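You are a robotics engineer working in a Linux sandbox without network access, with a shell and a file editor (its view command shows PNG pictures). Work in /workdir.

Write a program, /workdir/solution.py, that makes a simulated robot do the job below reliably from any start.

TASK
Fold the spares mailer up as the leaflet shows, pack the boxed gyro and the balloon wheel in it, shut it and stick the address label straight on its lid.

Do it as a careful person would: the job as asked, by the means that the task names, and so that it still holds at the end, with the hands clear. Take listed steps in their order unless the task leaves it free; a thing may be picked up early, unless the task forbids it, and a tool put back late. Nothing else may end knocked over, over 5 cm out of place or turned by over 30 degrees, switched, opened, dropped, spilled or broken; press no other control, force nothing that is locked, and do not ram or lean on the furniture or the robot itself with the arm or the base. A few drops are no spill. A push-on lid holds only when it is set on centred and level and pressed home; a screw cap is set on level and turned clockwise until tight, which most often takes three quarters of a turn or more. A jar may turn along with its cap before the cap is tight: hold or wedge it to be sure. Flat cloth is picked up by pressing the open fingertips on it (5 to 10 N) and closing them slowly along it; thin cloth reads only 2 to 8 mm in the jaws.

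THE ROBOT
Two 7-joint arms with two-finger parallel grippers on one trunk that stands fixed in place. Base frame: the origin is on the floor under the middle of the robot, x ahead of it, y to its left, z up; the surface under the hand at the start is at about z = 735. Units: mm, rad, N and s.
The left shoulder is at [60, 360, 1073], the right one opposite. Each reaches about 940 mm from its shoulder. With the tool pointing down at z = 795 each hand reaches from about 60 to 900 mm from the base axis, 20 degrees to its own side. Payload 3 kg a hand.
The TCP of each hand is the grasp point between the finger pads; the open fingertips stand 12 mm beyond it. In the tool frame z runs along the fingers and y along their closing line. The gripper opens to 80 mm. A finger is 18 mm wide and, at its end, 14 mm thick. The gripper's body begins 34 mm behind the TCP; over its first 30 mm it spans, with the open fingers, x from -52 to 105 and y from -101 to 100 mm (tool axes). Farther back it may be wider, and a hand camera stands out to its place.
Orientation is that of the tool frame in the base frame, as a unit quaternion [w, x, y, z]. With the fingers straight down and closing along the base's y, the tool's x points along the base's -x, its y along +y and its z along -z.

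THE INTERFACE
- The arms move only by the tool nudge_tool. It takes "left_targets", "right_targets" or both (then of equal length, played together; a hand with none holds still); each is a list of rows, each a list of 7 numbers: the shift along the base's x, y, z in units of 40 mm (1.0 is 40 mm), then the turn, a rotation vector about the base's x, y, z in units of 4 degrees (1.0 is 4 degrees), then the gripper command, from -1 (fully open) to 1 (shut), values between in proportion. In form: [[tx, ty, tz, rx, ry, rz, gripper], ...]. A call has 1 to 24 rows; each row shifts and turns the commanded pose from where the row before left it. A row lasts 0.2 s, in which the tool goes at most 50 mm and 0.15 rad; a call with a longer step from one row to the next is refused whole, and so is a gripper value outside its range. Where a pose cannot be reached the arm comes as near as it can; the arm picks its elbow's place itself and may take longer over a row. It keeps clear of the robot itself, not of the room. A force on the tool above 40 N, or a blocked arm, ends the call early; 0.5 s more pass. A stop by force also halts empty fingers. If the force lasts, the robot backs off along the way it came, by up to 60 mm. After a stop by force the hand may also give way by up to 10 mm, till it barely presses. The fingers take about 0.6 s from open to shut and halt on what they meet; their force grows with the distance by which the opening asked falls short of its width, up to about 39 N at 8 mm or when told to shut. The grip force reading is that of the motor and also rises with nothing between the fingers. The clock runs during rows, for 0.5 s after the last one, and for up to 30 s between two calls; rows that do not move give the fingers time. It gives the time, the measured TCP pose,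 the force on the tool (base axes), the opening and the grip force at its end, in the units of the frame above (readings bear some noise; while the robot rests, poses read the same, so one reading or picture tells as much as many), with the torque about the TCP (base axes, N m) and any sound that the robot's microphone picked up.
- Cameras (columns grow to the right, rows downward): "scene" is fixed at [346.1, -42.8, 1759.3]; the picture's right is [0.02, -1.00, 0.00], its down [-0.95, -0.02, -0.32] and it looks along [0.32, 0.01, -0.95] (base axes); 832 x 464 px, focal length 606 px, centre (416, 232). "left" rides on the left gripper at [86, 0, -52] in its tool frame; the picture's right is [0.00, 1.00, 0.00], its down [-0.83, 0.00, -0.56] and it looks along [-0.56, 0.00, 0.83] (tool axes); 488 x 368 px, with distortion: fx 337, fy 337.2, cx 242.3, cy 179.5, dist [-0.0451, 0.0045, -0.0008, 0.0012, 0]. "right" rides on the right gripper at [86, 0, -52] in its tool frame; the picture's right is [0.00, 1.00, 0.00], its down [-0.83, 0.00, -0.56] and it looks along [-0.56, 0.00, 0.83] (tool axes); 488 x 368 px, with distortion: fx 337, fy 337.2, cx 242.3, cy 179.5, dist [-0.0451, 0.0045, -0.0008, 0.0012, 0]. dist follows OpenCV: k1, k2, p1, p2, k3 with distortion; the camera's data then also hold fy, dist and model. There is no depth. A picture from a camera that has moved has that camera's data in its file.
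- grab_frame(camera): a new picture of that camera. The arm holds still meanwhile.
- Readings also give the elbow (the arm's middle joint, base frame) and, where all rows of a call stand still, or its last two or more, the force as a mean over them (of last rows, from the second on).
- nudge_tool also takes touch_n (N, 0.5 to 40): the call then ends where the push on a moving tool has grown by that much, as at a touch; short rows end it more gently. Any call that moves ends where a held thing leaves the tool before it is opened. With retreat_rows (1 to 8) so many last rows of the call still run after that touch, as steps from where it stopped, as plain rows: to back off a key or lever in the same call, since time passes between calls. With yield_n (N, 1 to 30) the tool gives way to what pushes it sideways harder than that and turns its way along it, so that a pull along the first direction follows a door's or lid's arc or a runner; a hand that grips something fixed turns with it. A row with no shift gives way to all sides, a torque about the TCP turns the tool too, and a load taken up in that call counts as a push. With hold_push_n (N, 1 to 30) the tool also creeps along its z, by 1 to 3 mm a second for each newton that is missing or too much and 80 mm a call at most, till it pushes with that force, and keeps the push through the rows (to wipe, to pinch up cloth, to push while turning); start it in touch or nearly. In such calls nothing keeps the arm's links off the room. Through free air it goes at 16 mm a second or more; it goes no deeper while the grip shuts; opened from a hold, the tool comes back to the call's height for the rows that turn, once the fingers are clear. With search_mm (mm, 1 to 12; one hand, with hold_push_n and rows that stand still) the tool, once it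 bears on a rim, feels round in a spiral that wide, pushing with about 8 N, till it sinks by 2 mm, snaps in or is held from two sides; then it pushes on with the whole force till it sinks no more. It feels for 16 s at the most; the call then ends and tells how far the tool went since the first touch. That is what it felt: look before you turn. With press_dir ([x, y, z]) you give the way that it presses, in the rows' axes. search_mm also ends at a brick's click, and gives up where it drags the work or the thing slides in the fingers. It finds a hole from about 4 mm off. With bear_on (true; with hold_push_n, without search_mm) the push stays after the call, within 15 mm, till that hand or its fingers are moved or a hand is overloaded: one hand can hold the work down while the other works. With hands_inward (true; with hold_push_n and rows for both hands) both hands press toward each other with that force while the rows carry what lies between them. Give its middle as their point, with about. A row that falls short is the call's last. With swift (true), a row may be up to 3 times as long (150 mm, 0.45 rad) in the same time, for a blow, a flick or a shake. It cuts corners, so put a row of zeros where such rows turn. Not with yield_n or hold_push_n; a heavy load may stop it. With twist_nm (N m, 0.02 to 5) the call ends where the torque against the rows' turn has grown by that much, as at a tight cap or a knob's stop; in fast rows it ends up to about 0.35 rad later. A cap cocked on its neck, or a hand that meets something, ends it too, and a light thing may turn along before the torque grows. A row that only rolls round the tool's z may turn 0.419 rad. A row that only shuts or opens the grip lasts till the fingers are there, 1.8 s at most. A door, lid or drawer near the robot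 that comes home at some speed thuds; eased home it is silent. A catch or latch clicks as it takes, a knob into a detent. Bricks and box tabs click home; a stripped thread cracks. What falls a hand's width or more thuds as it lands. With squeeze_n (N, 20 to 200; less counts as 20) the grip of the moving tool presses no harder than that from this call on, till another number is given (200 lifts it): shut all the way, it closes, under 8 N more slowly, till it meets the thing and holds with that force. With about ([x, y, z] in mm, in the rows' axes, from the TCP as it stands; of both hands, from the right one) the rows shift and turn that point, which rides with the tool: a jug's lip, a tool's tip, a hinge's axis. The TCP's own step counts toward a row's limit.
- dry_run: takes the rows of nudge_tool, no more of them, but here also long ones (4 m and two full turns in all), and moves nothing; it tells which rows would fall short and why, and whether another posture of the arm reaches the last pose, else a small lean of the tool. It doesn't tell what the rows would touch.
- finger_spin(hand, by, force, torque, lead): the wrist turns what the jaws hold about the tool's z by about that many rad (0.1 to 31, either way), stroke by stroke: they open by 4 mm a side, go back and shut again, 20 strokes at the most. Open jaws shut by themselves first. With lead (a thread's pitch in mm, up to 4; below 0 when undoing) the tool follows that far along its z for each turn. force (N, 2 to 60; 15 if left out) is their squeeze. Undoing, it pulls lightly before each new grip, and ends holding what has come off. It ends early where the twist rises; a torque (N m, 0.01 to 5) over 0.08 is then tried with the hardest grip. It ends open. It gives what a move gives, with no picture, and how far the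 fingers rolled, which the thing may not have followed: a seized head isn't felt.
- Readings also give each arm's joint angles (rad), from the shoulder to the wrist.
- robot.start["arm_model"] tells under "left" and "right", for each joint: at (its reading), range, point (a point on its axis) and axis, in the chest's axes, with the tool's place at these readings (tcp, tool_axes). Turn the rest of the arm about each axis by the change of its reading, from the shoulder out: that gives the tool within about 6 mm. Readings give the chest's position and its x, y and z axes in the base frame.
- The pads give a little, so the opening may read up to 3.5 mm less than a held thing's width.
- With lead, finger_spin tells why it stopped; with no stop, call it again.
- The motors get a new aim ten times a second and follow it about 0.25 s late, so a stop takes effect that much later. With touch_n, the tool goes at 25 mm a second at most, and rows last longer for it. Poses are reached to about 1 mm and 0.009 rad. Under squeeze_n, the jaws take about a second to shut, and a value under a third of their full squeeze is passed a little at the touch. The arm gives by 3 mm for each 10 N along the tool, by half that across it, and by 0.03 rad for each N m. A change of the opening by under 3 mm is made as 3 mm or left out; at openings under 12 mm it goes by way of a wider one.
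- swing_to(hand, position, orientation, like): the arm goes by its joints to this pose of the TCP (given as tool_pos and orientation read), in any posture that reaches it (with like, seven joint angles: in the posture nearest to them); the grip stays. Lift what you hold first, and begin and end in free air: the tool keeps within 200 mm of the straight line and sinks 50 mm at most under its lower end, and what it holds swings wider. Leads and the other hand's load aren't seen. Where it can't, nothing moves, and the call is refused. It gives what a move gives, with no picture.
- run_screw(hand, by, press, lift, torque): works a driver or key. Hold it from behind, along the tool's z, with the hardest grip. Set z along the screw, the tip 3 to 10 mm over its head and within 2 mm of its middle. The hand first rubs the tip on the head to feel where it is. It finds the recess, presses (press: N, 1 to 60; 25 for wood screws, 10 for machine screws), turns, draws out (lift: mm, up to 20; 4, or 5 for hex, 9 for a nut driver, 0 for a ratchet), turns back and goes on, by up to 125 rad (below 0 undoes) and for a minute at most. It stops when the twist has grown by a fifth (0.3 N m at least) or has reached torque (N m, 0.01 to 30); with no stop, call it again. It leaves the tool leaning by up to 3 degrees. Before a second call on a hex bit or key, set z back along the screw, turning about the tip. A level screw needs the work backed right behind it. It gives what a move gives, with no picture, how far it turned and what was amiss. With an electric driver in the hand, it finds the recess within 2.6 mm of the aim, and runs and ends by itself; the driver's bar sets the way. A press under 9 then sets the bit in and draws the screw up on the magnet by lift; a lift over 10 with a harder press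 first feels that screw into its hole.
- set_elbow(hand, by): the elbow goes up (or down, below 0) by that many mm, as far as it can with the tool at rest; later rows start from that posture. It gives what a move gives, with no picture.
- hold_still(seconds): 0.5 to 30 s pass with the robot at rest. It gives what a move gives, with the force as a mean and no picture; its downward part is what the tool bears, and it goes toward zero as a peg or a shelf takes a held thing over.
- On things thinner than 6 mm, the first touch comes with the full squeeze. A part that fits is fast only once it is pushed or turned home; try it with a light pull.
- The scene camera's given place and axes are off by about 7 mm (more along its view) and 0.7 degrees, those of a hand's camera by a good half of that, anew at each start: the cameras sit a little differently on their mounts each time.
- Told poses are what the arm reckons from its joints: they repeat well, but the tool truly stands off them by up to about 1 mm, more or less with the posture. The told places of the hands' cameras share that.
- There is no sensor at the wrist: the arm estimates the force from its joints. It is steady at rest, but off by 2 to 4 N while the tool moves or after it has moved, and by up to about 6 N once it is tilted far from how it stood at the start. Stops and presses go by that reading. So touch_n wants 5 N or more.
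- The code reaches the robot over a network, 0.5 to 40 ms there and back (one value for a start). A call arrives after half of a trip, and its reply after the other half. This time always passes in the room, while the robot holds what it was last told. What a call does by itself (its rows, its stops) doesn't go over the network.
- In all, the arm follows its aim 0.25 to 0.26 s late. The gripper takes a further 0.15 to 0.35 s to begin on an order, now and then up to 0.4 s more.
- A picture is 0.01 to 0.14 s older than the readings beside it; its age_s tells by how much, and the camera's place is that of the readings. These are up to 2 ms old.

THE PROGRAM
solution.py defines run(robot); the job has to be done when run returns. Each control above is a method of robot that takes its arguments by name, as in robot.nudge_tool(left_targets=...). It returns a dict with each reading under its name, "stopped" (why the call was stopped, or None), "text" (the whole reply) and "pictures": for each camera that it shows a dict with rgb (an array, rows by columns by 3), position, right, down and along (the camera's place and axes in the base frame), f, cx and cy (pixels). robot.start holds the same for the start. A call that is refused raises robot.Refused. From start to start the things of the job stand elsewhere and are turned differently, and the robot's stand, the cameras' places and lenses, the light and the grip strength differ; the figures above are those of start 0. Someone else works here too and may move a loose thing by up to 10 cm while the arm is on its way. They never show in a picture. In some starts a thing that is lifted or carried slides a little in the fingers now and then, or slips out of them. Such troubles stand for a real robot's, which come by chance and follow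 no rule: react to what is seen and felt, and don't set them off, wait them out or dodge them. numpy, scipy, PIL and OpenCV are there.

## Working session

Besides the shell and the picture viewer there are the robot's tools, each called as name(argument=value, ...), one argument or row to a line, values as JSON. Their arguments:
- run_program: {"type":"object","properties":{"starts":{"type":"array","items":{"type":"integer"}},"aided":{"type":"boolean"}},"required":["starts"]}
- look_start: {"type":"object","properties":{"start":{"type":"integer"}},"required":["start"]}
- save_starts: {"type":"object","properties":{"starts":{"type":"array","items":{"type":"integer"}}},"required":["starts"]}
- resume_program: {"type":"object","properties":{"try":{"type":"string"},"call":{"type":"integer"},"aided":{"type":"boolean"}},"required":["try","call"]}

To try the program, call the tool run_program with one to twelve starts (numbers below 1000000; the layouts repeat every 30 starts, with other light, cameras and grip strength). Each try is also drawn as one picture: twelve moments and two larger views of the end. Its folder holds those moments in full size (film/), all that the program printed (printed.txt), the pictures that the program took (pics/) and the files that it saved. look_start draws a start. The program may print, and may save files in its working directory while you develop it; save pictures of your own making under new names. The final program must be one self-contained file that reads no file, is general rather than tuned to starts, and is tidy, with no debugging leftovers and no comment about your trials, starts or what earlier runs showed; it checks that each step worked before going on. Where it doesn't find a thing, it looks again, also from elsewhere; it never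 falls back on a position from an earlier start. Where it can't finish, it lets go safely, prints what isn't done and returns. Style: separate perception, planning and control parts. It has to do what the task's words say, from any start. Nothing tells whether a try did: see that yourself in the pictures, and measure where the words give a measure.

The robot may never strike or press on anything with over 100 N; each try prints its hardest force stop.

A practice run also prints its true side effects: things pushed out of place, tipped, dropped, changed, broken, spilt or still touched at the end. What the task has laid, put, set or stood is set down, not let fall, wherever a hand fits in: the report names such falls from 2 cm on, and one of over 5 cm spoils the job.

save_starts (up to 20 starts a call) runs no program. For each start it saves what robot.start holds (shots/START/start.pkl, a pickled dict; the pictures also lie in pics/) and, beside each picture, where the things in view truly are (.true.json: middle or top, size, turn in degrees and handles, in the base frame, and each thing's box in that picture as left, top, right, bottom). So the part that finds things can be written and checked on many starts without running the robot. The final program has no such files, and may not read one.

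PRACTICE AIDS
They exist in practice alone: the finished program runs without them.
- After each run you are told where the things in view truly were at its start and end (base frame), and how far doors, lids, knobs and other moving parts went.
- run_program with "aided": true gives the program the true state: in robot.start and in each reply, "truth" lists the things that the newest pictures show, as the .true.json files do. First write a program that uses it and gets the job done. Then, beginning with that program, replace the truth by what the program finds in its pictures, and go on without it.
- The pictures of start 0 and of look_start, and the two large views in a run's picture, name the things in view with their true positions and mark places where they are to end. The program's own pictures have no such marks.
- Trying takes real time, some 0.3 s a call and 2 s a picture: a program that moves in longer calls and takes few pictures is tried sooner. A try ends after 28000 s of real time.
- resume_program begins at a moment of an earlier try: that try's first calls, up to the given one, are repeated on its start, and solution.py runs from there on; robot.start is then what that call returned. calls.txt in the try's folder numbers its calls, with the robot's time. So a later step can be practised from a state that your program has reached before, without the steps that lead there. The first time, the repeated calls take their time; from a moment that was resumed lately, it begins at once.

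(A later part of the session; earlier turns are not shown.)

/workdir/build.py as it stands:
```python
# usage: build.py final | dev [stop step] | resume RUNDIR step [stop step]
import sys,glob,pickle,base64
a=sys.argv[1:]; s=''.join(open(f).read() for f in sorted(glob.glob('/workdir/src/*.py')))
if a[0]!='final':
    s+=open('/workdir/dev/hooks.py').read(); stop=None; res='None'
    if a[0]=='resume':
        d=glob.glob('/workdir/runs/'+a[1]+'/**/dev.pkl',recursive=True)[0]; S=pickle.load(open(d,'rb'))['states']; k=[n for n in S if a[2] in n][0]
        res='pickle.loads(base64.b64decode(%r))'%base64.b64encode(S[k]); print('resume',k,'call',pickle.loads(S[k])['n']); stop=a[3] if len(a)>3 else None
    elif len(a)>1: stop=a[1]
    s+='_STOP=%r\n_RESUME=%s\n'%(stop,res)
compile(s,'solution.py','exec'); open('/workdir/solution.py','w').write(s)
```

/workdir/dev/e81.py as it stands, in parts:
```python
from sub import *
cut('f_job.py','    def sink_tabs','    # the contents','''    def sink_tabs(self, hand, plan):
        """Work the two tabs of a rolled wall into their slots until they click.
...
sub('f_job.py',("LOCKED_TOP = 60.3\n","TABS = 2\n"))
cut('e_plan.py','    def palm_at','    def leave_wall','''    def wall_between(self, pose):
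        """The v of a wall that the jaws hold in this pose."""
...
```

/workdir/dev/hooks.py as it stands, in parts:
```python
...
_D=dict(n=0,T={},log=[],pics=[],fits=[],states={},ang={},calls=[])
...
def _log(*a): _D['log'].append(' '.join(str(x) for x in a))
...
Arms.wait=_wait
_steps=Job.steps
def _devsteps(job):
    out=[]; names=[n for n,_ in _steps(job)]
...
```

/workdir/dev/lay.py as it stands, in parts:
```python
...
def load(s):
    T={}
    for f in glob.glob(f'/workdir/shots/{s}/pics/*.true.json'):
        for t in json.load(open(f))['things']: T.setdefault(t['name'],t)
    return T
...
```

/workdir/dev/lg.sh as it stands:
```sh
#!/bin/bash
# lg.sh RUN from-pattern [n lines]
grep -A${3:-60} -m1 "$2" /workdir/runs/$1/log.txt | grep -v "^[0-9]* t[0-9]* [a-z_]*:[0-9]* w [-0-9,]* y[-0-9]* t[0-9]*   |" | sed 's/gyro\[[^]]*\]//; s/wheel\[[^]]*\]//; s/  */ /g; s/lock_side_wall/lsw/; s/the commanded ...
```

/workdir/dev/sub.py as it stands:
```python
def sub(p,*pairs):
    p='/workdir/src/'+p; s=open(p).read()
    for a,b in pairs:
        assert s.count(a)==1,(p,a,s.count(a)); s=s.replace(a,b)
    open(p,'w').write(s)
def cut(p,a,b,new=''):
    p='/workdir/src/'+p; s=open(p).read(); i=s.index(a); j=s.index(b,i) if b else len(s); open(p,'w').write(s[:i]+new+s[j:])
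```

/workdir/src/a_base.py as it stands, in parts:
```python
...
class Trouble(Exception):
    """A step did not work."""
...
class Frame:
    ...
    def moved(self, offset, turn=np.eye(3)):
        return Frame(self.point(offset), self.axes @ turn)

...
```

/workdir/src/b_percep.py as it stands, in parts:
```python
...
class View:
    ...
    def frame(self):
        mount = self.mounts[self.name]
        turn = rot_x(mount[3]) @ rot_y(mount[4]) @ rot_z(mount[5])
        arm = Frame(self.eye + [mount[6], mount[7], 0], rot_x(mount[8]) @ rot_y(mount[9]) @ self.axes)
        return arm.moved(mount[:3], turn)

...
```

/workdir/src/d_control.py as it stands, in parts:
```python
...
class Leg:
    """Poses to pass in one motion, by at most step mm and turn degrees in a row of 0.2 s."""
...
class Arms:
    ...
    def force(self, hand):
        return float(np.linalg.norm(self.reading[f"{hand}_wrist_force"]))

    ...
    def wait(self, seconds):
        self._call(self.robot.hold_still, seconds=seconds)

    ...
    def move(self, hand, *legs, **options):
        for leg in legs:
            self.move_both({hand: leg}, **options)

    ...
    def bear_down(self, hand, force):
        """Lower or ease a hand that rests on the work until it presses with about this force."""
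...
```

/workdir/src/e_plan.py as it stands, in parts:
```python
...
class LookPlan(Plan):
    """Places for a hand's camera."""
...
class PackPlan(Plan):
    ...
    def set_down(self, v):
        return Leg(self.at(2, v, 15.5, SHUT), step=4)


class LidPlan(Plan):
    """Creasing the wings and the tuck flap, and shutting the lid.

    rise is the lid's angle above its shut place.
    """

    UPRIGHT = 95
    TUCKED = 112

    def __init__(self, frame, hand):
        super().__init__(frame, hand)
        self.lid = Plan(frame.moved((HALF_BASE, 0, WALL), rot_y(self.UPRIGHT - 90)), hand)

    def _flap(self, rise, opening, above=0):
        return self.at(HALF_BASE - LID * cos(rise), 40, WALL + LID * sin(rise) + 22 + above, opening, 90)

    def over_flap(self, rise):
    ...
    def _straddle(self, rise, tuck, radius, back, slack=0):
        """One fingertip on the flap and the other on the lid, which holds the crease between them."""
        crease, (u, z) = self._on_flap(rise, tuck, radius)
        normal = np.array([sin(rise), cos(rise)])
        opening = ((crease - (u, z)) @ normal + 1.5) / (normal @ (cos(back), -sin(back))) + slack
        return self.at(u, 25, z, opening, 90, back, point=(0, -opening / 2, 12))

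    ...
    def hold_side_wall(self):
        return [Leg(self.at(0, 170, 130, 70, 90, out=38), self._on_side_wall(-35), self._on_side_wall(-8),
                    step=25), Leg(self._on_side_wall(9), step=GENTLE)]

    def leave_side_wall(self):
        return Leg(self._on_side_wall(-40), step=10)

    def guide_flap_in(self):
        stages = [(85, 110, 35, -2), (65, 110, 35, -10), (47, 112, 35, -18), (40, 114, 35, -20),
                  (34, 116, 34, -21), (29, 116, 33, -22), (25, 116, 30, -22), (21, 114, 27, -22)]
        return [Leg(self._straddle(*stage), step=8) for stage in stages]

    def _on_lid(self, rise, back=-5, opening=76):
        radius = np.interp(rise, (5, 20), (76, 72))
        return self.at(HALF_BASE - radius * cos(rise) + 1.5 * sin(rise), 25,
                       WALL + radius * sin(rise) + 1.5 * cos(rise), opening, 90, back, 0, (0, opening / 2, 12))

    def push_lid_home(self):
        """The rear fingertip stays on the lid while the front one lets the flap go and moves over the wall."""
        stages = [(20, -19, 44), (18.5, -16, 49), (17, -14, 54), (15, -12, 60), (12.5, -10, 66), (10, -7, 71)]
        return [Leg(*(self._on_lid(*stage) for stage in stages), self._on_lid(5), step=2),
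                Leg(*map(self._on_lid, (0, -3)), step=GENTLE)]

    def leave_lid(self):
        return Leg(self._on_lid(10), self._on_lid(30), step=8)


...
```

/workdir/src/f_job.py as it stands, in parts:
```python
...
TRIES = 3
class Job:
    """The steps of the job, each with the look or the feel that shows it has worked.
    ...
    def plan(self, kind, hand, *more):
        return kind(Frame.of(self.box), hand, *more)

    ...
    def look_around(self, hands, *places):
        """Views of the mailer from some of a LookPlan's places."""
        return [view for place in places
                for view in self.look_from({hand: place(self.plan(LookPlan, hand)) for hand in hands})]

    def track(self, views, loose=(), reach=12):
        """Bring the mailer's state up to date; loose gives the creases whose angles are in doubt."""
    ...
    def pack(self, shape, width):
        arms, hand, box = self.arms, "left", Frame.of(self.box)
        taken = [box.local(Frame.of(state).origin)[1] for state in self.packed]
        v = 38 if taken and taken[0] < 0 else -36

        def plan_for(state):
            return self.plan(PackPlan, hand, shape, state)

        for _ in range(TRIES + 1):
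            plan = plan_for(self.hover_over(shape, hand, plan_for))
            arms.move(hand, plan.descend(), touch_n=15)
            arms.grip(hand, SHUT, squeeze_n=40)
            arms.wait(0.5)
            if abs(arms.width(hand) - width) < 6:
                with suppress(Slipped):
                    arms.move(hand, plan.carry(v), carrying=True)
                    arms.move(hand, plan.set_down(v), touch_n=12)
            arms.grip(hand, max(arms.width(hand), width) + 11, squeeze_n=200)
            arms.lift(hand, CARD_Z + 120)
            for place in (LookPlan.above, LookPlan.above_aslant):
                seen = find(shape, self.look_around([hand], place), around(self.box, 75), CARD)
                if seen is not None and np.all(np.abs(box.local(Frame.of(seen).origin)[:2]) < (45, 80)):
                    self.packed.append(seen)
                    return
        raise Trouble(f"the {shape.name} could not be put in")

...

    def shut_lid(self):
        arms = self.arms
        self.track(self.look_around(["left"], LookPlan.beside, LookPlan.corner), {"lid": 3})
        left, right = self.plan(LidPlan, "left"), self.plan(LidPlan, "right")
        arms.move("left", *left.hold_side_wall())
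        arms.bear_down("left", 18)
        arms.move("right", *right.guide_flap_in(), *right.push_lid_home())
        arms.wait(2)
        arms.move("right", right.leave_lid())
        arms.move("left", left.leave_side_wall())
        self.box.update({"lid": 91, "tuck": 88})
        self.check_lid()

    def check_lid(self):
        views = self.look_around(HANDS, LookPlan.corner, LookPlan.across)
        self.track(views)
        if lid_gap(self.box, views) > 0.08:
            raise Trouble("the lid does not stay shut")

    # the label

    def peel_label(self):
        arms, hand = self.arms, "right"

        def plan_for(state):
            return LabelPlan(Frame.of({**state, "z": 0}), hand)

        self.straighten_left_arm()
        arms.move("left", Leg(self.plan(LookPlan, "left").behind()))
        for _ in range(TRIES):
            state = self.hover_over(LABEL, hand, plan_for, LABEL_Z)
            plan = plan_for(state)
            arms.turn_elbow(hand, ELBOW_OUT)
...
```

```bash
cd /workdir; for r in runs/078_* runs/079_*; do echo "## $r $(grep -A8 '== shutting' $r/log.txt | grep FIT | head -1 | cut -c1-120)"; grep "shut_lid:6" $r/log.txt | sed 's/gyro\[[^]]*\]//; s/wheel\[[^]]*\]//; s/  */ /g' | awk '{ $1="";$2="";$3="";$4=""; print}' | sed 's/ t0//; s/w70//; s/ s[0-9]*//; s/,748//' | sed -n '3,9p' | cut -c1-75 | tr -s ' ' | paste -sd';' | cut -c1-420; done; grep -h -o "stopped in row 1 (left hand): the force.*" runs/079_start13/log.txt; python3 - <<'EOF'
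import pickle
D=pickle.load(open('/workdir/runs/079_start13/dev.pkl','rb'))
for c in D['calls']:
    if c['n'] in (306,307,308): print(c['n'],c['stopped'],c['left_tool_pos'],c['right_tool_pos'],c['left_elbow'],c['right_elbow'])
EOF
```

```text
## runs/078_start15 

## runs/078_start16 
 532,-70 y3 lid=41 T=109 | l[-2,3,16] r[-2,0,5] w37; 532,-70 y3 lid=48 T=113 | l[-2,3,17] r[0,2,1] w40; 532,-70 y3 lid=54 | l[-1,3,16] r[-3,-1,5] w40; 532,-70 y3 lid=60 | l[-1,4,16] r[-3,-1,4] w40; 532,-70 y3 lid=64 T=111 | l[-1,3,15] r[-4,-2,5] w40; 532,-70 y3 lid=68 T=108 | l[-1,4,16] r[-2,2,5] w40; 532,-70 y3 lid=83 T=96 | l[-1,4,16] r[3,1,2] w76
## runs/078_start17 
 524,33 y3 lid=42 T=111 | l[-3,3,19] r[-1,2,5] w37; 524,33 y3 lid=48 T=113 | l[-3,3,18] r[-2,0,4] w39; 524,33 y3 lid=54 | l[-2,1,18] r[-4,2,6] w40; 524,33 y3 lid=60 | l[-2,2,19] r[-3,0,5] w40; 524,33 y3 lid=63 | l[-2,1,18] r[-4,1,5] w40; 524,33 y3 lid=67 T=111 label[650, -317, 822, 0, 0] | l[-2,2,18] r[-1,2; 524,32 y3 F=89 lid=84 T=95 | l[-1,2,16] r[1,1,2] w76
## runs/078_start18 
 580,23 y2 lid=43 T=116 | l[-1,4,15] r[0,2,2] w32; 580,23 y2 lid=48 T=112 | l[-1,4,15] r[-2,1,4] w40; 580,23 y2 lid=54 T=114 | l[0,4,14] r[-3,0,5] w40; 580,23 y2 lid=60 | l[0,4,15] r[-3,0,5] w40; 580,23 y2 lid=63 T=112 | l[0,4,15] r[-4,-1,5] w40; 580,23 y2 lid=67 T=109 | l[0,4,15] r[-2,1,4] w40; 580,22 y2 lid=84 Rt=89 T=96 | l[0,4,14] r[1,0,3] w76
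## runs/078_start20 
 534,-23 y3 lid=42 T=109 | l[-3,3,15] r[-2,0,4] w38; 534,-23 y3 lid=50 T=111 | l[-2,4,15] r[-3,0,3] w38; 534,-23 y3 lid=55 T=114 | l[-2,4,14] r[-3,-1,5] w40; 534,-23 y3 lid=60 | l[-2,4,14] r[-4,0,6] w40; 535,-23 y3 lid=64 T=112 | l[-1,4,14] r[-4,0,6] w40; 535,-23 y3 lid=68 T=109 | l[-2,4,15] r[-4,2,3] w40; 534,-23 y3 F=89 lid=84 T=95 | l[-2,4,14] r[2,0,3] w76
## runs/078_start21 
 542,-67 y2 lid=42 T=111 | l[-1,6,16] r[-1,0,5] w38; 542,-67 y2 lid=49 | l[-1,6,16] r[-3,2,6] w39; 542,-67 y2 lid=56 T=114 | l[-1,6,16] r[-2,0,6] w39; 545,-67 y3 lid=61 T=110 | l[1,5,16] r[-2,-2,4] w42; 545,-67 y3 lid=64 | l[1,5,15] r[-3,-4,6] w41; 545,-67 y3 lid=68 T=109 | l[0,6,16] r[1,0,4] w40; 544,-68 y3 F=89 lid=84 Rt=89 T=95 | l[0,6,15] r[2,2,4] w76
## runs/078_start23 
 535,-35 y2 lid=42 Ri=97 T=110 | l[-5,3,16] r[-2,0,5] w38; 535,-35 y2 lid=49 T=115 | l[-2,2,16] r[-3,-3,4] w39; 535,-35 y2 lid=55 | l[-2,2,16] r[-5,-5,8] w39; 535,-35 y2 lid=62 T=111 | l[-2,2,16] r[-4,-1,4] w42; 535,-35 y2 lid=64 T=116 | l[1,1,0] r[0,-2,3] w38 STOP stopped in row 1; 535,-35 y2 | l[-1,2,20] r[0,-3,3] w38; 535,-35 y2 | l[-1,2,20] r[-4,-3,5] w38
## runs/078_start24 
 532,36 y3 lid=41 T=112 | l[-5,5,16] r[-2,-1,5] w37; 532,36 y3 lid=48 T=114 | l[-5,5,15] r[-2,0,4] w39; 532,35 y3 lid=54 T=116 | l[-4,5,15] r[-3,1,6] w39; 532,35 y3 lid=59 | l[-4,5,15] r[-1,1,5] w40; 532,35 y3 lid=63 T=114 | l[-4,6,14] r[-3,0,5] w40; 532,35 y3 lid=66 | l[-2,4,0] r[0,1,2] w39 STOP stopped in row 1 (right; 532,35 y3 | l[-8,4,18] r[0,0,2] w39
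## runs/079_start0    FIT mailer [304, 307] err [1.3 1.6 0.3] sup 0.86 n133 x=582.3(0.2) y=2.6(0.2) yaw=2.3(0.1) lid=-4.0(3.0)
 582,0 y2 lid=41 T=114 | l[-4,4,17] r[-2,0,4] w38; 582,0 y2 lid=48 T=116 | l[-4,4,16] r[-4,-2,6] w38; 586,-1 y3 lid=57 T=111 | l[-1,2,14] r[-3,-1,3] w40; 586,-1 y3 lid=62 T=110 | l[0,2,13] r[-5,-1,5] w40; 586,-1 y3 lid=65 T=108 | l[-1,3,13] r[-4,-1,4] w40; 586,-1 y3 lid=69 T=105 | l[-1,3,12] r[-2,-1,3] w40; 585,-2 y3 lid=84 T=95 | l[-1,3,12] r[1,0,2] w76
## runs/079_start11    FIT mailer [305, 308] err [-0.5  2.6 -0. ] sup 0.93 n125 x=532.5(0.2) y=-42.4(0.2) yaw=2.0(0.1) lid=-3.9(3.0)
 533,-45 y2 lid=42 T=110 | l[-4,4,16] r[-3,-1,2] w37; 533,-45 y2 lid=49 T=113 | l[-4,4,17] r[-2,-2,4] w39; 533,-45 y2 lid=55 | l[-4,4,17] r[-2,-2,2] w40; 533,-45 y2 lid=60 | l[-4,4,17] r[-3,-3,5] w40; 533,-45 y2 lid=64 | l[-4,4,16] r[-4,-2,4] w40; 533,-45 y2 lid=68 T=109 | l[-4,4,16] r[0,1,1] w40; 533,-45 y2 lid=84 T=96 | l[-3,5,16] r[3,1,2] w76
## runs/079_start12    FIT mailer [295, 298] err [0.1 2.1 0. ] sup 0.94 n125 x=534.1(0.2) y=-66.9(0.2) yaw=3.0(0.1) lid=-4.0(3.0)
 534,-69 y3 lid=41 T=111 | l[-4,3,16] r[-1,0,5] w38; 534,-69 y3 lid=49 T=114 | l[-4,2,16] r[-3,1,9] w38; 534,-69 y3 lid=54 T=116 | l[-3,2,16] r[-2,-1,7] w40; 534,-69 y3 lid=60 | l[-3,2,16] r[-3,0,7] w39; 535,-69 y3 lid=63 | l[-1,0,2] r[0,0,4] w39 STOP stopped in row 1 (righ; 535,-69 y3 | l[-7,4,20] r[1,1,4] w39; 535,-69 y3 | l[-6,3,18] r[-2,2,6] w39
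## runs/079_start13    FIT mailer [294, 297] err [-1.2  2.6  0. ] sup 0.88 n121 x=534.8(0.2) y=-46.4(0.3) yaw=3.0(0.2) lid=-4.0(3.0)
 536,-49 y3 lid=42 | l[-2,5,16] r[0,2,5] w39; 536,-49 y3 lid=50 T=109 | l[-3,5,17] r[-6,-1,9] w39; 536,-49 y3 lid=56 | l[-2,5,17] r[-6,-2,7] w39; 538,-49 y4 lid=60 T=103 | l[1,1,1] r[0,-2,3] w42 STOP stopped in row 1; 540,-49 y4 T=99 | l[0,1,2] r[-2,0,3] w41 STOP stopped in row 2 (right ; 540,-49 y4 | l[-7,4,25] r[-2,0,3] w41; 541,-49 y4 lid=62 | l[-4,3,22] r[-7,-3,9] w41
## runs/079_start25    FIT mailer [298, 301] err [-0.   2.4 -0.4] sup 0.94 n125 x=535.0(0.2) y=38.4(0.2) yaw=3.6(0.1) lid=-3.8(3.0)
 535,36 y4 lid=40 T=111 | l[-2,2,15] r[-2,2,5] w38; 535,36 y4 lid=47 T=115 | l[0,1,15] r[-2,0,4] w38; 535,36 y4 lid=52 | l[1,1,14] r[-3,0,6] w40; 535,36 y4 lid=59 | l[1,1,14] r[-4,-3,8] w39; 535,36 y4 lid=63 | l[2,1,13] r[-3,-2,7] w39; 535,36 y4 lid=67 T=111 | l[0,2,15] r[-3,0,7] w39; 535,36 y3 lid=82 T=96 | l[2,2,13] r[1,1,4] w77
## runs/079_start26    FIT mailer [304, 307] err [-0.8  0.7 -0.1] sup 0.96 n124 x=538.2(0.1) y=60.7(0.2) yaw=2.9(0.1) lid=-4.0(3.0)
 539,60 y3 lid=41 | l[-4,4,18] r[0,4,3] w39; 539,60 y3 lid=49 T=111 | l[-4,4,18] r[-2,3,3] w39; 539,59 y3 lid=54 T=114 | l[-3,4,17] r[-3,3,4] w39; 541,59,749 y3 lid=61 T=116 | l[0,4,13] r[-2,1,6] w37; 542,59 y4 lid=65 T=106 | l[-1,2,3] r[0,1,2] w40 STOP stopped in row 1 ; 542,59 y3 | l[-3,2,16] r[0,1,2] w40; 542,59 y4 | l[-3,2,16] r[-3,1,4] w40
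## runs/079_start27    FIT mailer [302, 305] err [ 0.5  0.9 -0.4] sup 0.94 n125 x=542.5(0.2) y=38.9(0.2) yaw=2.6(0.1) lid=-3.9(3.0)
 542,38 y3 lid=40 T=109 | l[-2,1,19] r[-1,0,5] w38; 542,38 y3 lid=48 T=112 | l[-2,2,19] r[-3,-2,6] w38; 542,38 y3 lid=53 T=114 | l[-1,2,18] r[-2,0,5] w39; 542,38 y3 lid=59 | l[-1,1,16] r[-3,-2,5] w39; 542,38 y3 lid=62 | l[-1,2,16] r[-3,-2,6] w39; 543,38 y3 lid=67 T=111 | l[-1,1,16] r[-3,-1,4] w40; 541,37 y2 F=89 lid=82 T=96 | l[-1,2,15] r[0,-2,4] w76
## runs/079_start29    FIT mailer [313, 316] err [-0.5  2.1 -0.2] sup 0.85 n132 x=525.5(0.2) y=-11.9(0.2) yaw=1.8(0.1) lid=-3.7(3.0)
 526,-14 y2 lid=41 | l[-3,4,17] r[-1,1,6] w39; 526,-14 y2 lid=50 T=111 | l[-3,4,18] r[-1,0,5] w39; 527,-14 y2 lid=56 | l[-3,4,17] r[-2,1,7] w39; 527,-14 y2 lid=60 T=113 | l[-2,4,16] r[0,1,3] w40; 527,-14 y2 lid=64 T=111 | l[-2,4,16] r[-2,-3,6] w40; 527,-14 y2 lid=68 T=109 | l[-3,4,17] r[-1,2,4] w40; 527,-14 y2 lid=84 T=95 | l[-2,4,17] r[2,1,3] w76
## runs/079_start4    FIT mailer [313, 316] err [-0.7  1.2 -0.2] sup 0.94 n126 x=541.3(0.2) y=-110.8(0.2) yaw=1.8(0.1) lid=-3.9(3.0)
 542,-113 y2 lid=43 T=116 label[659, -465, 822, 0, 0] | l[-3,3,17] r[-1; 542,-113 y2 lid=48 T=112 | l[-3,3,17] r[-2,2,4] w39; 542,-113 y2 lid=54 | l[-2,3,17] r[-4,1,6] w40; 543,-113 y2 lid=59 | l[-2,3,16] r[-3,2,4] w40; 543,-113 y2 lid=63 T=111 | l[-2,3,16] r[-4,1,6] w40; 543,-113 y2 lid=68 T=108 | l[-2,2,16] r[0,0,3] w40; 543,-113 y2 lid=83 T=96 | l[-3,4,16] r[1,1,1] w77
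## runs/079_start5    FIT mailer [299, 302] err [0.5 1.6 0.1] sup 0.93 n126 x=541.5(0.2) y=34.6(0.2) yaw=2.1(0.1) lid=-3.8(3.0)
 541,33 y2 lid=40 T=111 | l[-4,0,15] r[-1,-1,5] w38; 541,33 y2 lid=48 T=114 | l[-5,1,16] r[-2,0,5] w38; 542,33 y2 lid=53 T=115 | l[-4,0,15] r[-2,0,4] w39; 542,33 y2 lid=59 | l[-4,0,15] r[-4,0,5] w39; 542,33 y2 lid=62 | l[-4,0,15] r[-5,-1,6] w39; 542,33 y2 lid=66 T=112 | l[-4,0,15] r[-3,1,4] w39; 542,33 y2 lid=82 T=96 | l[-3,1,15] r[1,0,2] w76
## runs/079_start6    FIT mailer [307, 310] err [-0.2  1.3 -0.1] sup 0.94 n121 x=540.8(0.2) y=-110.7(0.2) yaw=0.9(0.1) lid=-4.0(3.0)
 542,-112 y1 lid=41 | l[-5,3,15] r[1,0,4] w39; 542,-112 y1 lid=49 T=111 | l[-5,4,15] r[0,-1,5] w38; 542,-112 y1 lid=55 T=113 | l[-4,3,15] r[-3,-2,6] w39; 542,-112 y1 lid=60 T=116 | l[-4,3,15] r[-2,-2,4] w38; 542,-112 y1 lid=62 | l[0,1,-3] r[0,-2,4] w37 STOP stopped in row 1 (ri; 542,-112 y1 | l[-1,2,19] r[1,-2,4] w37; 542,-112 y1 lid=65 T=111 | l[-1,2,18] r[0,0,3] w41
## runs/079_start7    FIT mailer [311, 314] err [-0.8  1.8 -0.6] sup 0.94 n122 x=528.2(0.2) y=-106.2(0.2) yaw=2.4(0.1) lid=-4.0(3.0)
 529,-108 y3 lid=41 T=110 | l[-3,4,14] r[-3,0,5] w38; 529,-108 y3 lid=49 T=112 | l[-2,4,15] r[-3,1,6] w38; 529,-108 y3 lid=55 T=114 | l[-3,4,15] r[-3,0,4] w40; 529,-108 y3 lid=60 | l[-3,4,15] r[-3,0,4] w40; 530,-108 y3 lid=63 T=112 | l[-2,3,14] r[-4,0,6] w40; 530,-108 y3 lid=68 T=109 label[650, -459, 822, 0, 0] | l[-2,3,14] r[-2; 529,-108 y3 F=89 lid=83 T=96 | l[-2,3,14] r[1,-1,2] w77
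stopped in row 1 (left hand): the force on the tool passed its limit at 40 N (the readings are from after the 
306 None [528.4, 60.5, 813.5] [507.1, -71.3, 854.3] [254.0, 268.9, 1319.9] [309.0, -469.0, 1255.0]
307 stopped in row 1 (left hand): the force on the tool passed its limit at 40 N (the readings are from after the stop); the commanded pose is now the measured one [528.9, 59.9, 814.0] [504.3, -72.1, 847.5] [252.9, 269.0, 1320.1] [311.0, -470.1, 1251.9]
308 stopped in row 2 (right hand): the held thing left the tool; the commanded pose is now the measured one [529.0, 60.1, 814.2] [503.6, -72.5, 848.0] [252.9, 269.0, 1320.1] [309.9, -470.2, 1251.8]
```

View /workdir/runs/079_start13/film.png

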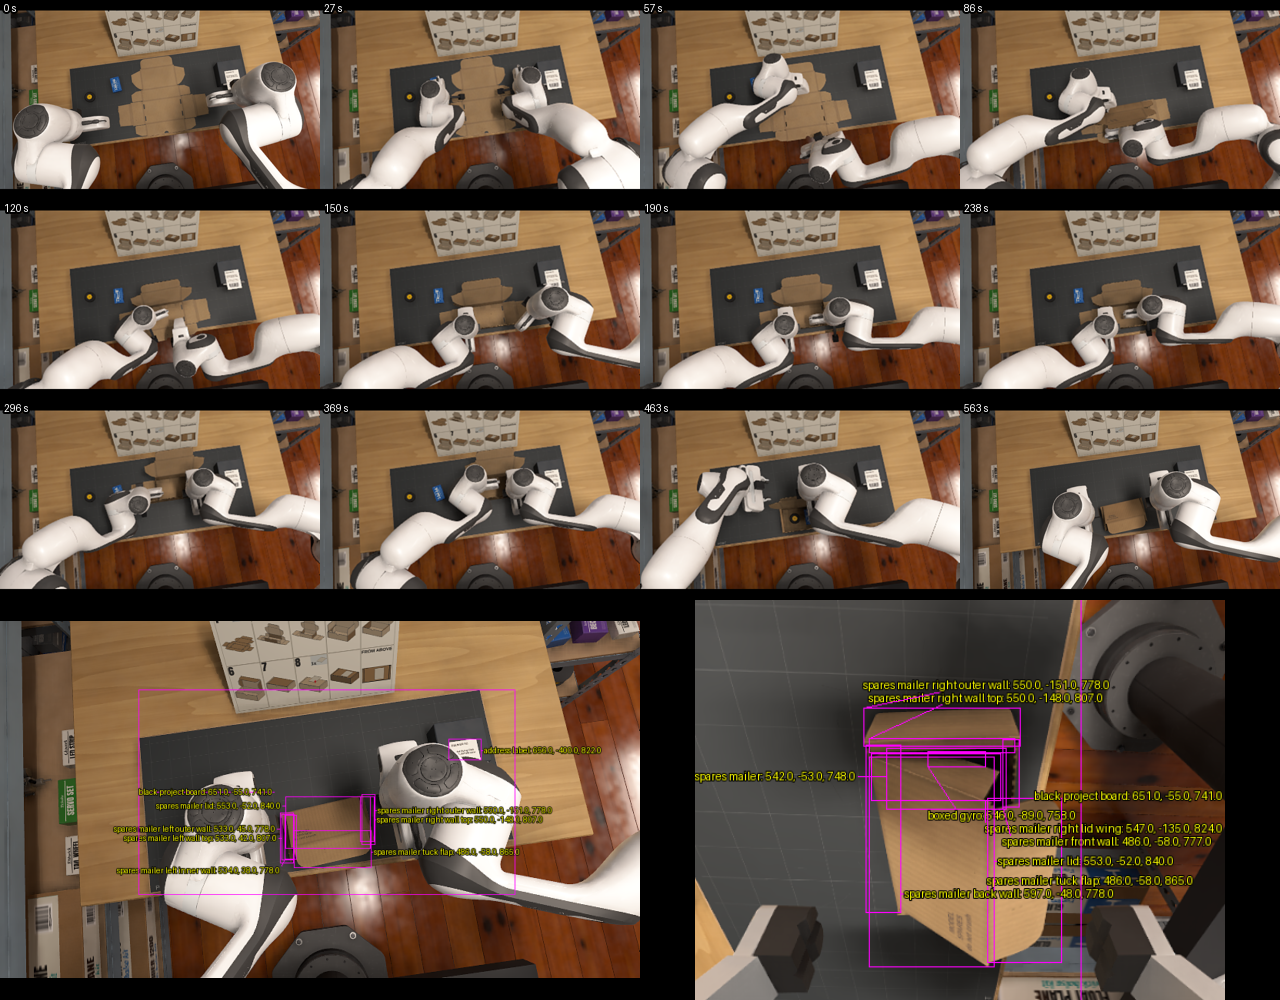

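```bash
cd /workdir; for r in runs/078_* runs/079_*; do echo "## $r: $(awk '/^== /{if(n)printf "%d ", $NF-p; p=$NF; n=1}' $r/log.txt) | $(grep -c 'none$' $r/log.txt) none; stops: $(grep STOP $r/log.txt | awk '{print $3}' | paste -sd' ')"; done; dev/lg.sh 078_start24 "== packing the gyro" 62 200 | cut -c1-150
```

```text
## runs/078_start15: 16 13 18 19 13 7 28 22 7 28 27  | 0 none; stops: lock_side_wall:8
## runs/078_start16: 16 13 19 18 12 9 28 27 10 28 31 16 17 17 37 30 21  | 1 none; stops: lock_side_wall:8
## runs/078_start17: 16 13 18 18 12 8 28 30 10 28 32 15 18 17 37 29 21  | 1 none; stops: lock_side_wall:8 lock_side_wall:8
## runs/078_start18: 16 13 19 18 12 7 28 28 7 28 34 15 18 17 37 29 21  | 1 none; stops: lock_side_wall:8
## runs/078_start20: 16 13 19 17 12 8 28 24 9 28 27 15 18 23 37 29 21  | 3 none; stops: lock_side_wall:8 lock_side_wall:8 lock_side_wall:8
## runs/078_start21: 16 13 19 17 14 7 28 27 9 28 35 15 17 17 37 29 21  | 1 none; stops: lock_side_wall:8 lock_side_wall:8
## runs/078_start23: 16 13 19 18 12 8 29 20 9 28 36 15 20 17 37 32 21  | 2 none; stops: lock_side_wall:8 shut_lid:6
## runs/078_start24: 16 13 18 17 12 8 28 28 10 28 29 16 26 23 37 32 34  | 4 none; stops: lock_side_wall:8 lock_side_wall:8 lock_side_wall:8 shut_lid:6
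## runs/079_start0: 16 13 19 18 16 7 28 31 7 28 31 15 18 17 37 30 21  | 1 none; stops: raise_front_wall:11 lock_side_wall:8
## runs/079_start11: 16 13 19 18 14 7 28 30 9 28 33 16 17 17 37 30 21  | 1 none; stops: lock_side_wall:8 lock_side_wall:8
## runs/079_start12: 16 13 18 17 13 7 28 27 9 28 30 15 17 17 37 32 21  | 1 none; stops: shut_lid:6
## runs/079_start13: 16 13 18 17 12 7 28 25 10 28 31 15 17 17 37  | 0 none; stops: lock_side_wall:8 shut_lid:6 shut_lid:6
## runs/079_start25: 16 13 18 18 12 7 28 27 10 28 30 16 18 17 37 29 21  | 1 none; stops: 
## runs/079_start26: 16 13 18 18 13 7 28 30 10 28 33 16 17 17 37 31 21  | 1 none; stops: lock_side_wall:8 lock_side_wall:8 shut_lid:6
## runs/079_start27: 16 13 18 18 13 7 28 30 9 28 29 16 20 17 37 29 21  | 2 none; stops: lock_side_wall:8
## runs/079_start29: 16 13 18 18 14 8 28 28 9 28 37 15 18 23 37 30 21  | 3 none; stops: raise_front_wall:13 lock_side_wall:8
## runs/079_start4: 16 13 19 18 14 7 28 38 9 28 33 15 18 17 37 29 21  | 1 none; stops: lock_side_wall:8
## runs/079_start5: 16 13 18 18 12 7 28 27 9 28 31 15 18 19 37 29 21  | 1 none; stops: pack:16
## runs/079_start6: 16 13 19 17 15 8 28 30 9 28 34 15 18 17 37 32 21  | 1 none; stops: lock_side_wall:8 shut_lid:6
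## runs/079_start7: 16 13 19 17 13 7 28 29 9 28 42 15 18 17 37 29 21  | 1 none; stops: lock_side_wall:8 lock_side_wall:8 lock_side_wall:8
== packing the gyro after call 223
224 t397 pack:9 l 528,36,748 y1 t0 | l[-3,0,-3] w80 s-1 r[-1,2,1] w80 
 FIND boxed gyro [226] score 0.68 
227 t402 pack:9 l 528,36,748 y1 t0 | l[-2,2,0] w80 s-6 r[0,0,0] w80 
228 t403 pack:9 w 528,36,748 y1 t0 | l[-2,1,-2] w80 r[0,0,0] w80 
 FIND boxed gyro [230] score 0.25 none
231 t405 pack:9 l 528,36,748 y1 t0 | l[-2,0,-1] w80 s-5 r[0,1,0] w80 
232 t408 pack:9 l 528,36,748 y1 t0 | l[0,2,-2] w80 s-1 r[1,0,1] w80 
 FIND boxed gyro [234] score 0.72 
235 t412 pack:9 l 528,36,748 y1 t0 | l[0,-1,-1] w80 s-6 r[0,1,1] w80 
 FIND boxed gyro [238] score 0.65 
239 t417 pack:10 l 528,36,748 y1 t0 | l[-3,3,-2] w80 s-6 r[-1,1,1] w80 
240 t419 pack:11 l 528,36,748 y1 t0 | l[-3,3,-2] w44 s-6 r[0,1,1] w80 
242 t425 pack:15 l 528,36,748 y1 t0 | l[-2,0,0] w44 s-10 r[0,0,0] w80 
243 t426 pack:15 l 528,36,748 y1 t0 | l[-2,0,0] w44 s-12 r[0,1,0] w80 
244 t428 pack:16 l 528,36,748 y1 t0 | l[-1,0,-1] w44 s-12 r[0,1,0] w80 
245 t429 pack:17 l 528,36,748 y1 t0 | l[-1,0,-1] w56 s-12 r[0,1,0] w80 
246 t431 pack:18 l 528,36,748 y1 t0 | l[-1,-2,-2] w56 s-10 r[0,1,0] w80 
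247 t432 pack:20 l 528,36,748 y1 t0 | l[1,0,-1] w80 s-7 r[0,1,0] w80 
 FIND boxed gyro [249] score 0.74 
== packing the wheel after call 249
250 t435 pack:9 l 528,36,748 y1 t0 | l[-1,2,0] w80 s-3 r[0,0,0] w80 
 FIND balloon wheel [252] score 0.32 none
253 t437 pack:9 l 528,36,748 y1 t0 | l[-2,-1,-1] w80 s-14 r[0,0,0] w80 
 FIND balloon wheel [252, 255] score 0.36 none
256 t440 pack:9 l 528,36,748 y1 t0 | l[-2,1,-2] w80 s12 r[-1,0,0] w80 
 FIND balloon wheel [252, 255, 258] score 0.90 
259 t443 pack:9 l 528,36,748 y1 t0 | l[-2,0,-2] w80 s-7 q6=0.35 r[-1,1,1] w80 
 FIND balloon wheel [262] score 0.84 
263 t449 pack:10 l 528,36,748 y1 t0 | l[-1,0,-2] w80 s-9 q6=0.23 r[0,1,0] w80 
264 t451 pack:11 l 528,36,748 y1 t0 | l[-1,-1,-2] w51 s-9 q6=0.24 r[0,1,1] w80 
266 t455 pack:15 l 528,36,748 y1 t0 | l[-1,3,0] w51 s-14 r[0,0,1] w80 
267 t457 pack:16 l 528,36,748 y1 t0 | l[-1,0,0] w51 s-14 r[0,0,1] w80 
268 t458 pack:17 l 527,39,748 y0 t0 | l[-1,0,1] w63 s-14 r[-1,0,1] w80 
269 t459 pack:18 l 527,39,748 y0 t0 | l[0,0,-1] w63 s-11 r[-1,0,1] w80 
270 t461 pack:20 l 527,39,748 y0 t0 | l[-1,2,-2] w80 s-9 r[-1,0,1] w80 
 FIND balloon wheel [272] score 0.92 
== creasing the wings after call 272
273 t464 crease_wings:3 l 527,39,748 y0 t0 | l[-3,0,0] w80 s-4 r[0,-1,1] w80 
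274 t465 crease_wings:3 l 527,39,748 y0 t0 | l[-1,1,-2] w80 s-0 r[0,1,0] w80 
275 t468 crease_wings:4 lr 527,39,748 y0 t0 | l[0,1,-1] w80 s-0 r[1,2,0] w80 s69 
279 t471 crease_wings:7 r 527,39,748 y0 t0 | l[-2,1,-1] w80 r[-1,0,1] w80 s38 
280 t474 crease_wings:8 lr 527,39,748 y0 t0 | l[-1,2,-2] w66 s-3 r[0,1,0] w80 s43 
281 t475 crease_wings:9 r 527,39,748 y0 t0 | l[-1,2,-2] w66 r[-1,0,1] w80 s43 
282 t477 crease_wings:9 r 534,39,748 y1 t0 lid=-19 T=18 | l[0,3,-2] w66 r[-1,1,2] w3 s43 
283 t478 crease_wings:9 r 523,40,750 y1 t1 lid=-11 T=8 | l[0,3,-2] w66 r[0,1,1] w3 s42 
284 t480 crease_wings:10 l 523,40,750 y1 t1 | l[-3,2,-2] w66 s-1 r[0,1,0] w3 
285 t483 crease_wings:10 l 517,35,750 y1 t1 Lw=97 lid=-13 T=11 | l[-2,6,-2] w66 s2 r[0,-3,0] w3 
```

```bash
cd /workdir; grep -A42 -m1 "== packing the wheel" runs/079_start5/log.txt | grep -E "pack|FIND" | sed 's/  */ /g' | cut -c1-220; echo; grep -A34 -m1 "== peeling" runs/078_start24/log.txt | sed 's/  */ /g' | cut -c1-170; echo;  grep -A14 -m1 "== packing the wheel" runs/078_start24/log.txt | grep -o "wheel\[[^]]*\]"; grep -h "FIND balloon" runs/07[89]_*/log.txt | awk '{print $NF=="none"?$(NF-1)" none":$NF}' | sort | uniq -c | paste -sd' '
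```

```text
== packing the wheel after call 240
241 t431 pack:9 l 536,32,748 y0 t0 | l[-3,0,1] w80 s-7 r[0,1,0] w80 
242 t432 pack:9 w 536,32,748 y0 t0 | l[-3,0,1] w80 r[0,1,0] w80 
 FIND balloon wheel [243] score 0.87 
244 t434 pack:9 l 536,32,748 y0 t0 | l[-4,-1,1] w80 s-13 r[0,1,1] w80 
245 t435 pack:9 w 536,32,748 y0 t0 | l[-3,-2,1] w80 r[0,1,1] w80 
246 t436 pack:9 w 536,32,748 y0 t0 | l[-3,-2,1] w80 r[0,1,1] w80 
 FIND balloon wheel [247] score 0.83 
248 t440 pack:10 l 536,32,748 y0 t0 | l[-2,-2,1] w80 s-14 r[0,1,1] w80 
249 t442 pack:11 l 536,32,748 y0 t0 wheel[542, 396, 756, -87, 0] | l[-2,-2,1] w51 s-14 r[0,1,1] w80 
250 t443 pack:12 w 536,32,748 y0 t0 | l[-2,-2,1] w51 r[0,1,1] w80 
251 t447 pack:15 l 536,32,748 y0 t0 wheel[540, 69, 787, -87, 0] | l[-3,1,2] w51 s-16 r[0,2,-1] w80 
252 t448 pack:16 l 536,31,748 y0 t0 gyro[539, -7, 758, -89, 0] wheel[540, 69, 758, -76, 0] | l[-1,-2,5] w41 s-16 r[0,2,-1] w80 STOP stopped in row 5 (left hand): the held thing left the tool; the commanded pose is now th
253 t449 pack:16 r 536,35,748 y0 t0 gyro[539, -3, 758, -90, 0] wheel[540, 74, 758, -75, 0] | l[-1,-2,2] w0 r[0,1,-1] w80 s70 
254 t450 pack:16 l 536,35,748 y0 t0 | l[-3,-1,9] w0 s-16 r[0,1,-1] w80 
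255 t451 pack:17 l 536,35,748 y0 t0 wheel[540, 75, 758, -75, 0] | l[-1,-2,1] w64 s-16 r[0,1,-1] w80 
256 t453 pack:18 l 536,36,748 y0 t0 | l[-2,-2,0] w64 s-14 r[1,1,-1] w80 
257 t454 pack:20 l 536,36,748 y0 t0 | l[-3,0,0] w80 s-11 r[1,2,0] w80 
258 t455 pack:20 w 536,36,748 y0 t0 | l[-2,0,1] w80 r[1,1,-1] w80 
 FIND balloon wheel [259] score 0.89 

== peeling the label after call 341
342 t575 peel_label:6 l 532,35,748 y2 t0 | l[-2,3,-3] w80 s-0 r[0,1,-1] w80 
343 t576 peel_label:6 l 532,35,748 y2 t0 | l[-2,2,-3] w80 s-0 r[0,2,0] w80 
344 t579 peel_label:7 l 532,35,748 y2 t0 | l[-1,1,-1] w80 s2 r[0,1,0] w80 
345 t582 peel_label:9 r 532,35,748 y2 t0 | l[-2,1,-2] w80 r[-1,1,0] w80 s45 
346 t583 peel_label:9 w 532,35,748 y2 t0 | l[-2,1,-2] w80 r[-1,2,0] w80 
 FIND address label [347] score 0.86 
348 t586 peel_label:9 r 532,35,748 y2 t0 | l[-1,-2,-1] w80 r[0,0,0] w39 s64 
349 t587 peel_label:9 w 532,35,748 y2 t0 | l[-1,-2,-1] w80 r[0,0,1] w39 
350 t588 peel_label:9 w 532,35,748 y2 t0 | l[-1,-2,-1] w80 r[1,0,1] w39 
 FIND address label [351] score 0.89 
352 t590 peel_label:12 r 532,35,748 y2 t0 | l[-2,0,-3] w80 r[0,-1,0] w39 s66 
353 t591 peel_label:13 w 532,35,748 y2 t0 | l[-2,1,-3] w80 r[0,0,0] w39 
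354 t592 peel_label:14 w 532,35,748 y2 t0 | l[-2,1,-3] w80 r[0,0,0] w39 
 FIND address label [355] score 0.55 
356 t594 peel_label:23 r 532,35,748 y2 t0 | l[-2,0,-2] w80 r[0,-1,0] w39 s63 
357 t597 peel_label:9 r 532,35,748 y2 t0 | l[-3,2,-1] w80 r[-1,2,0] w80 s62 
358 t598 peel_label:9 w 532,35,748 y2 t0 | l[-2,2,-2] w80 r[0,1,1] w80 
 FIND address label [359] score 0.82 
360 t601 peel_label:9 r 532,35,748 y2 t0 | l[0,-1,-3] w80 r[-1,2,0] w39 s77 
361 t602 peel_label:9 w 532,35,748 y2 t0 | l[-1,0,-2] w80 r[-1,1,0] w39 
362 t603 peel_label:9 w 532,35,748 y2 t0 | l[-1,1,-2] w80 r[-1,1,0] w39 
 FIND address label [363] score 0.88 
364 t604 peel_label:11 r 532,35,748 y2 t0 | l[-1,0,0] w80 r[0,0,0] w39 s59 
365 t606 peel_label:12 r 532,35,748 y2 t0 | l[-2,1,-1] w80 r[0,1,1] w39 s61 
366 t607 peel_label:13 w 532,35,748 y2 t0 | l[-2,1,-1] w80 r[0,1,1] w39 
367 t608 peel_label:14 w 532,35,748 y2 t0 | l[-2,1,-1] w80 r[0,1,1] w39 
 FIND address label [368] score 0.59 
369 t610 peel_label:16 r 532,35,748 y2 t0 | l[-2,2,-1] w80 r[-1,0,0] w39 s61 
370 t611 peel_label:18 r 532,35,748 y2 t0 label[659, -314, 833, 1, 0] | l[-2,2,-2] w80 r[1,0,2] w0 s61 
371 t613 peel_label:19 w 532,35,748 y2 t0 | l[-2,2,-2] w80 r[0,-1,0] w0 
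372 t617 peel_label:20 r 532,35,748 y2 t0 label[675, -315, 863, 1, 51] | l[-1,0,0] w80 r[-1,-1,-1] w0 s59 
373 t618 peel_label:20 r 532,35,748 y2 t0 label[654, -315, 894, 1, 51] | l[-3,-1,0] w80 r[0,-1,-1] w0 s58 
374 t619 peel_label:21 w 532,35,748 y2 t0 | l[-3,-1,0] w80 r[0,-1,-1] w0 
 FIND address label [375] score 0.02 none

      2 0.32 none       1 0.34 none       2 0.36 none       1 0.39 none       1 0.78       1 0.80       2 0.82       1 0.83       7 0.84       4 0.85       3 0.86       3 0.87       6 0.88       8 0.89       7 0.90       2 0.91       8 0.92       2 0.93       1 0.94       1 0.95
```

```bash
cd /workdir; dev/lg.sh 079_start7 "== locking the left" 48 150
```

```text
== locking the left wall after call 179
180 t328 lsw:2 l 653,-192,748 y0 t0 | l[-1,2,0] w80 s20 r[0,0,14] w2 
181 t330 lsw:3 l 653,-192,748 y0 t0 | l[0,0,0] w0 s15 r[-1,-1,14] w2 
182 t333 lsw:3 l 653,-192,748 y0 t0 | l[-1,6,2] w0 s15 r[-1,0,13] w2 
183 t337 lsw:3 l 653,-193,748 y0 t0 Li=21 Lo=11 Lt=42 | l[0,3,-1] w0 s30 r[-1,-2,14] w2 
184 t340 lsw:3 l 653,-193,748 y0 t0 Li=14 Lo=59 Lt=30 | l[-1,2,-1] w0 s29 r[0,-1,14] w2 
185 t342 lsw:3 l 653,-193,748 y0 t0 Lo=72 | l[-1,2,-2] w80 s29 r[0,-1,13] w2 
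186 t344 lsw:3 l 653,-193,748 y0 t0 Li=22 Lo=89 Lt=59 | l[0,0,2] w60 s29 r[0,-1,13] w2 
187 t346 lsw:8 l 653,-193,748 y0 t0 Li=19 Lo=90 Lt=73 | l[-1,1,1] w55 s29 r[0,-1,13] w2 
188 t348 lsw:8 l 653,-194,749 y0 t0 LBe=94 Li=49 Lt=98 | l[-1,0,1] w30 s20 r[0,0,0] w2 STOP stopped in row 6 (left hand): the held thing left the tool
189 t349 lsw:8 r 653,-193,748 y0 t0 Li=46 | l[-2,-2,1] w33 r[-2,-4,12] w2 s68 
190 t350 lsw:8 l 653,-193,748 y0 t0 | l[-2,-2,0] w33 s20 r[-2,-4,12] w2 
191 t352 lsw:8 l 653,-192,749 y0 t0 LBe=90 LFe=90 Li=63 | l[0,0,-1] w22 s17 r[0,2,1] w2 STOP stopped in row 4 (left hand): the held thing left the too
192 t353 lsw:8 r 653,-192,748 y0 t0 | l[0,0,-1] w22 r[-1,0,12] w2 s68 
193 t354 lsw:8 l 652,-192,748 y1 t0 | l[-4,4,9] w22 s17 r[0,0,11] w2 
194 t356 lsw:8 l 652,-192,748 y1 t0 Li=88 Lt=79 | l[-2,-1,9] w17 s17 r[0,0,12] w2 
195 t356 lsw:9 l 652,-192,748 y1 t0 | l[-2,0,9] w16 s17 r[0,0,11] w2 
196 t358 lsw:9 w 652,-192,748 y1 t0 Li=90 | l[-2,0,9] w16 r[0,0,12] w2 
197 t359 lsw:9 w 652,-192,748 y1 t0 Lt=77 | l[-2,0,9] w16 r[0,0,11] w2 
198 t361 lsw:9 w 652,-192,748 y1 t0 Li=92 | l[-2,1,10] w16 r[0,0,12] w2 
200 t364 lsw:9 l 652,-192,748 y1 t0 Li=90 Lo=89 Lt=74 | l[-2,-1,0] w21 s17 r[-1,0,12] w2 
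201 t365 lsw:9 l 653,-193,748 y0 t0 Li=111 Lt=69 | l[1,3,0] w9 s17 r[0,-1,10] w3 
202 t366 lsw:9 r 653,-193,748 y0 t0 | l[1,3,0] w9 r[0,-2,14] w3 s68 
203 t368 lsw:9 l 653,-193,748 y0 t0 Li=100 Lo=90 Lt=80 | l[-7,4,23] w9 s16 r[2,-2,13] w3 heard: click, click 
204 t369 lsw:9 l 653,-193,748 y0 t0 | l[-9,6,26] w9 s16 r[2,-2,13] w3 
205 t370 lsw:9 l 653,-193,748 y0 t0 | l[-9,6,27] w9 s16 r[2,-2,13] w3 
206 t370 lsw:9 l 653,-193,748 y0 t0 | l[-8,7,27] w9 s16 r[2,-2,13] w3 
207 t371 lsw:9 l 653,-193,748 y0 t0 | l[-6,5,27] w9 s16 r[2,-2,13] w3 
208 t372 lsw:9 l 653,-193,748 y0 t0 | l[-6,5,27] w9 s16 r[2,-2,13] w3 
 PALM left o90.3 t80.4 i100.0 tab v91.52 z-0.37 palm v94.3 z62.4 w9.4 ff20.8 fz26 clicks 2
210 t377 lsw:9 l 653,-193,748 y0 t0 Li=91 Lt=88 | l[0,1,0] w30 s16 r[0,-2,15] w3 
211 t379 lsw:9 l 653,-193,748 y0 t0 | l[-2,0,8] w30 s16 r[0,-2,14] w3 
212 t380 lsw:9 l 653,-193,748 y0 t0 | l[-6,3,15] w30 s16 r[1,-2,13] w3 
213 t381 lsw:9 l 653,-193,748 y0 t0 | l[-10,7,23] w30 s16 r[2,-2,13] w3 
214 t382 lsw:9 l 653,-193,748 y0 t0 Li=90 Lt=90 | l[-10,7,27] w30 s16 r[2,-2,13] w3 
215 t383 lsw:9 l 653,-193,748 y0 t0 | l[-11,7,29] w30 s16 r[2,-2,12] w3 
 PALM left o90.5 t90.2 i89.3 tab v90.49 z-1.59 palm v93.8 z58.3 w30.2 ff0.0 fz29 clicks 2
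217 t389 lsw:10 l 653,-193,748 y0 t0 | l[-1,0,-1] w36 s16 r[0,-2,14] w3 
218 t390 lsw:11 l 653,-193,748 y0 t0 | l[0,0,-1] w60 s15 r[0,-2,14] w3 
219 t392 lsw:13 l 653,-193,748 y0 t0 | l[0,0,0] w80 s16 r[0,-2,14] w3 
 FIT mailer [221] err [-1.2 2.7 0.1] sup 1.00 n66 x=651.8(0.2) y=-190.3(0.3) yaw=0.1(0.2) left outer=90.6(1.1)
 FIT mailer [221] err [-1.2 2.6 0.1] sup 1.00 n66 x=651.8(0.2) y=-190.4(0.2) yaw=0.1(0.2)
== letting go of the tray after call 221
222 t395 leave_tray:1 l 653,-192,748 y0 t0 | l[0,0,0] w80 s14 r[0,-1,15] w3 
223 t397 leave_tray:1 l 653,-192,748 y0 t0 | l[0,-1,-1] w80 s-5 r[0,-1,14] w3 
```

```bash
cd /workdir/dev; cat > e82.py <<'EOF'
from sub import *
cut('f_job.py','    def shut_lid','    def check_lid','''    def shut_lid(self):
        arms = self.arms
        for _ in range(TRIES):
            self.track(self.look_around(["left"], LookPlan.beside, LookPlan.corner), {"lid": 3})
            left, right = self.plan(LidPlan, "left"), self.plan(LidPlan, "right")
            arms.move("left", *left.hold_side_wall())
            arms.bear_down("left", 20)
            if self.guide_flap_in(right):
                break
            arms.move("right", right.take_flap_out())
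            arms.move("left", left.leave_side_wall())
            self.box.update({"lid": 90 - LidPlan.AJAR, "tuck": 107})
        else:
            raise Trouble("the tuck flap does not go in behind the front wall")
        arms.move("right", *right.push_lid_home())
        arms.wait(2)
        arms.move("right", right.leave_lid())
        arms.move("left", left.leave_side_wall())
        self.box.update({"lid": 91, "tuck": 88})
        self.check_lid()

    def guide_flap_in(self, plan):
        """Lower the lid by its flap; tells whether that went in, and did not land on the front wall."""
        with suppress(Blocked):
            for leg in plan.guide_flap_in(90 - self.box["lid"]):
                self.arms.move("right", leg)
                if self.arms.force("right") > 16:
                    return False
            return True
        return False

''')
sub('f_job.py',("""                    arms.move(hand, plan.set_down(v), touch_n=12)
""","""                    arms.move(hand, plan.set_down(v), carrying=True, touch_n=12)
"""))
cut('e_plan.py','    def guide_flap_in','    def _on_lid','''    def _guiding(self, rise):
        """The lower the lid comes, the farther its flap is bent in and the higher up it is held."""
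        return self._straddle(rise, np.interp(rise, (21, 25, 34, 47, 65), (114, 116, 116, 112, 110)),
                              np.interp(rise, (21, 25, 29, 39), (27, 30, 33, 35)),
                              np.interp(rise, (29, 40, 47, 85), (-22, -20, -18, -2)))

    def guide_flap_in(self, rise):
        return [Leg(self._guiding(stage), step=8)
                for stage in (85, self.AJAR, 47, 40, 34, 29, 25, 21) if stage < rise + 10]

    def take_flap_out(self):
        return Leg(*map(self._guiding, (34, 47, self.AJAR)), step=6)

''')
sub('e_plan.py',("""    UPRIGHT = 95
""","""    UPRIGHT = 95
    AJAR = 60
"""))
s=open('hooks.py').read()
s=s.replace("_steps=Job.steps\n","""_gf=Job.guide_flap_in
def _guide(job,plan):
    if _SHOVE and not _D.get('shoved'):
        _D['shoved']=1; _log('   SHOVE'); plan=LidPlan(plan.frame.moved((-_SHOVE,0,0)),'right')
    return _gf(job,plan)
Job.guide_flap_in=_guide
_SHOVE=7
_steps=Job.steps
""")
open('hooks.py','w').write(s)
EOF
python3 e82.py; cd ..; python3 build.py dev
```

```text
(no output)
```

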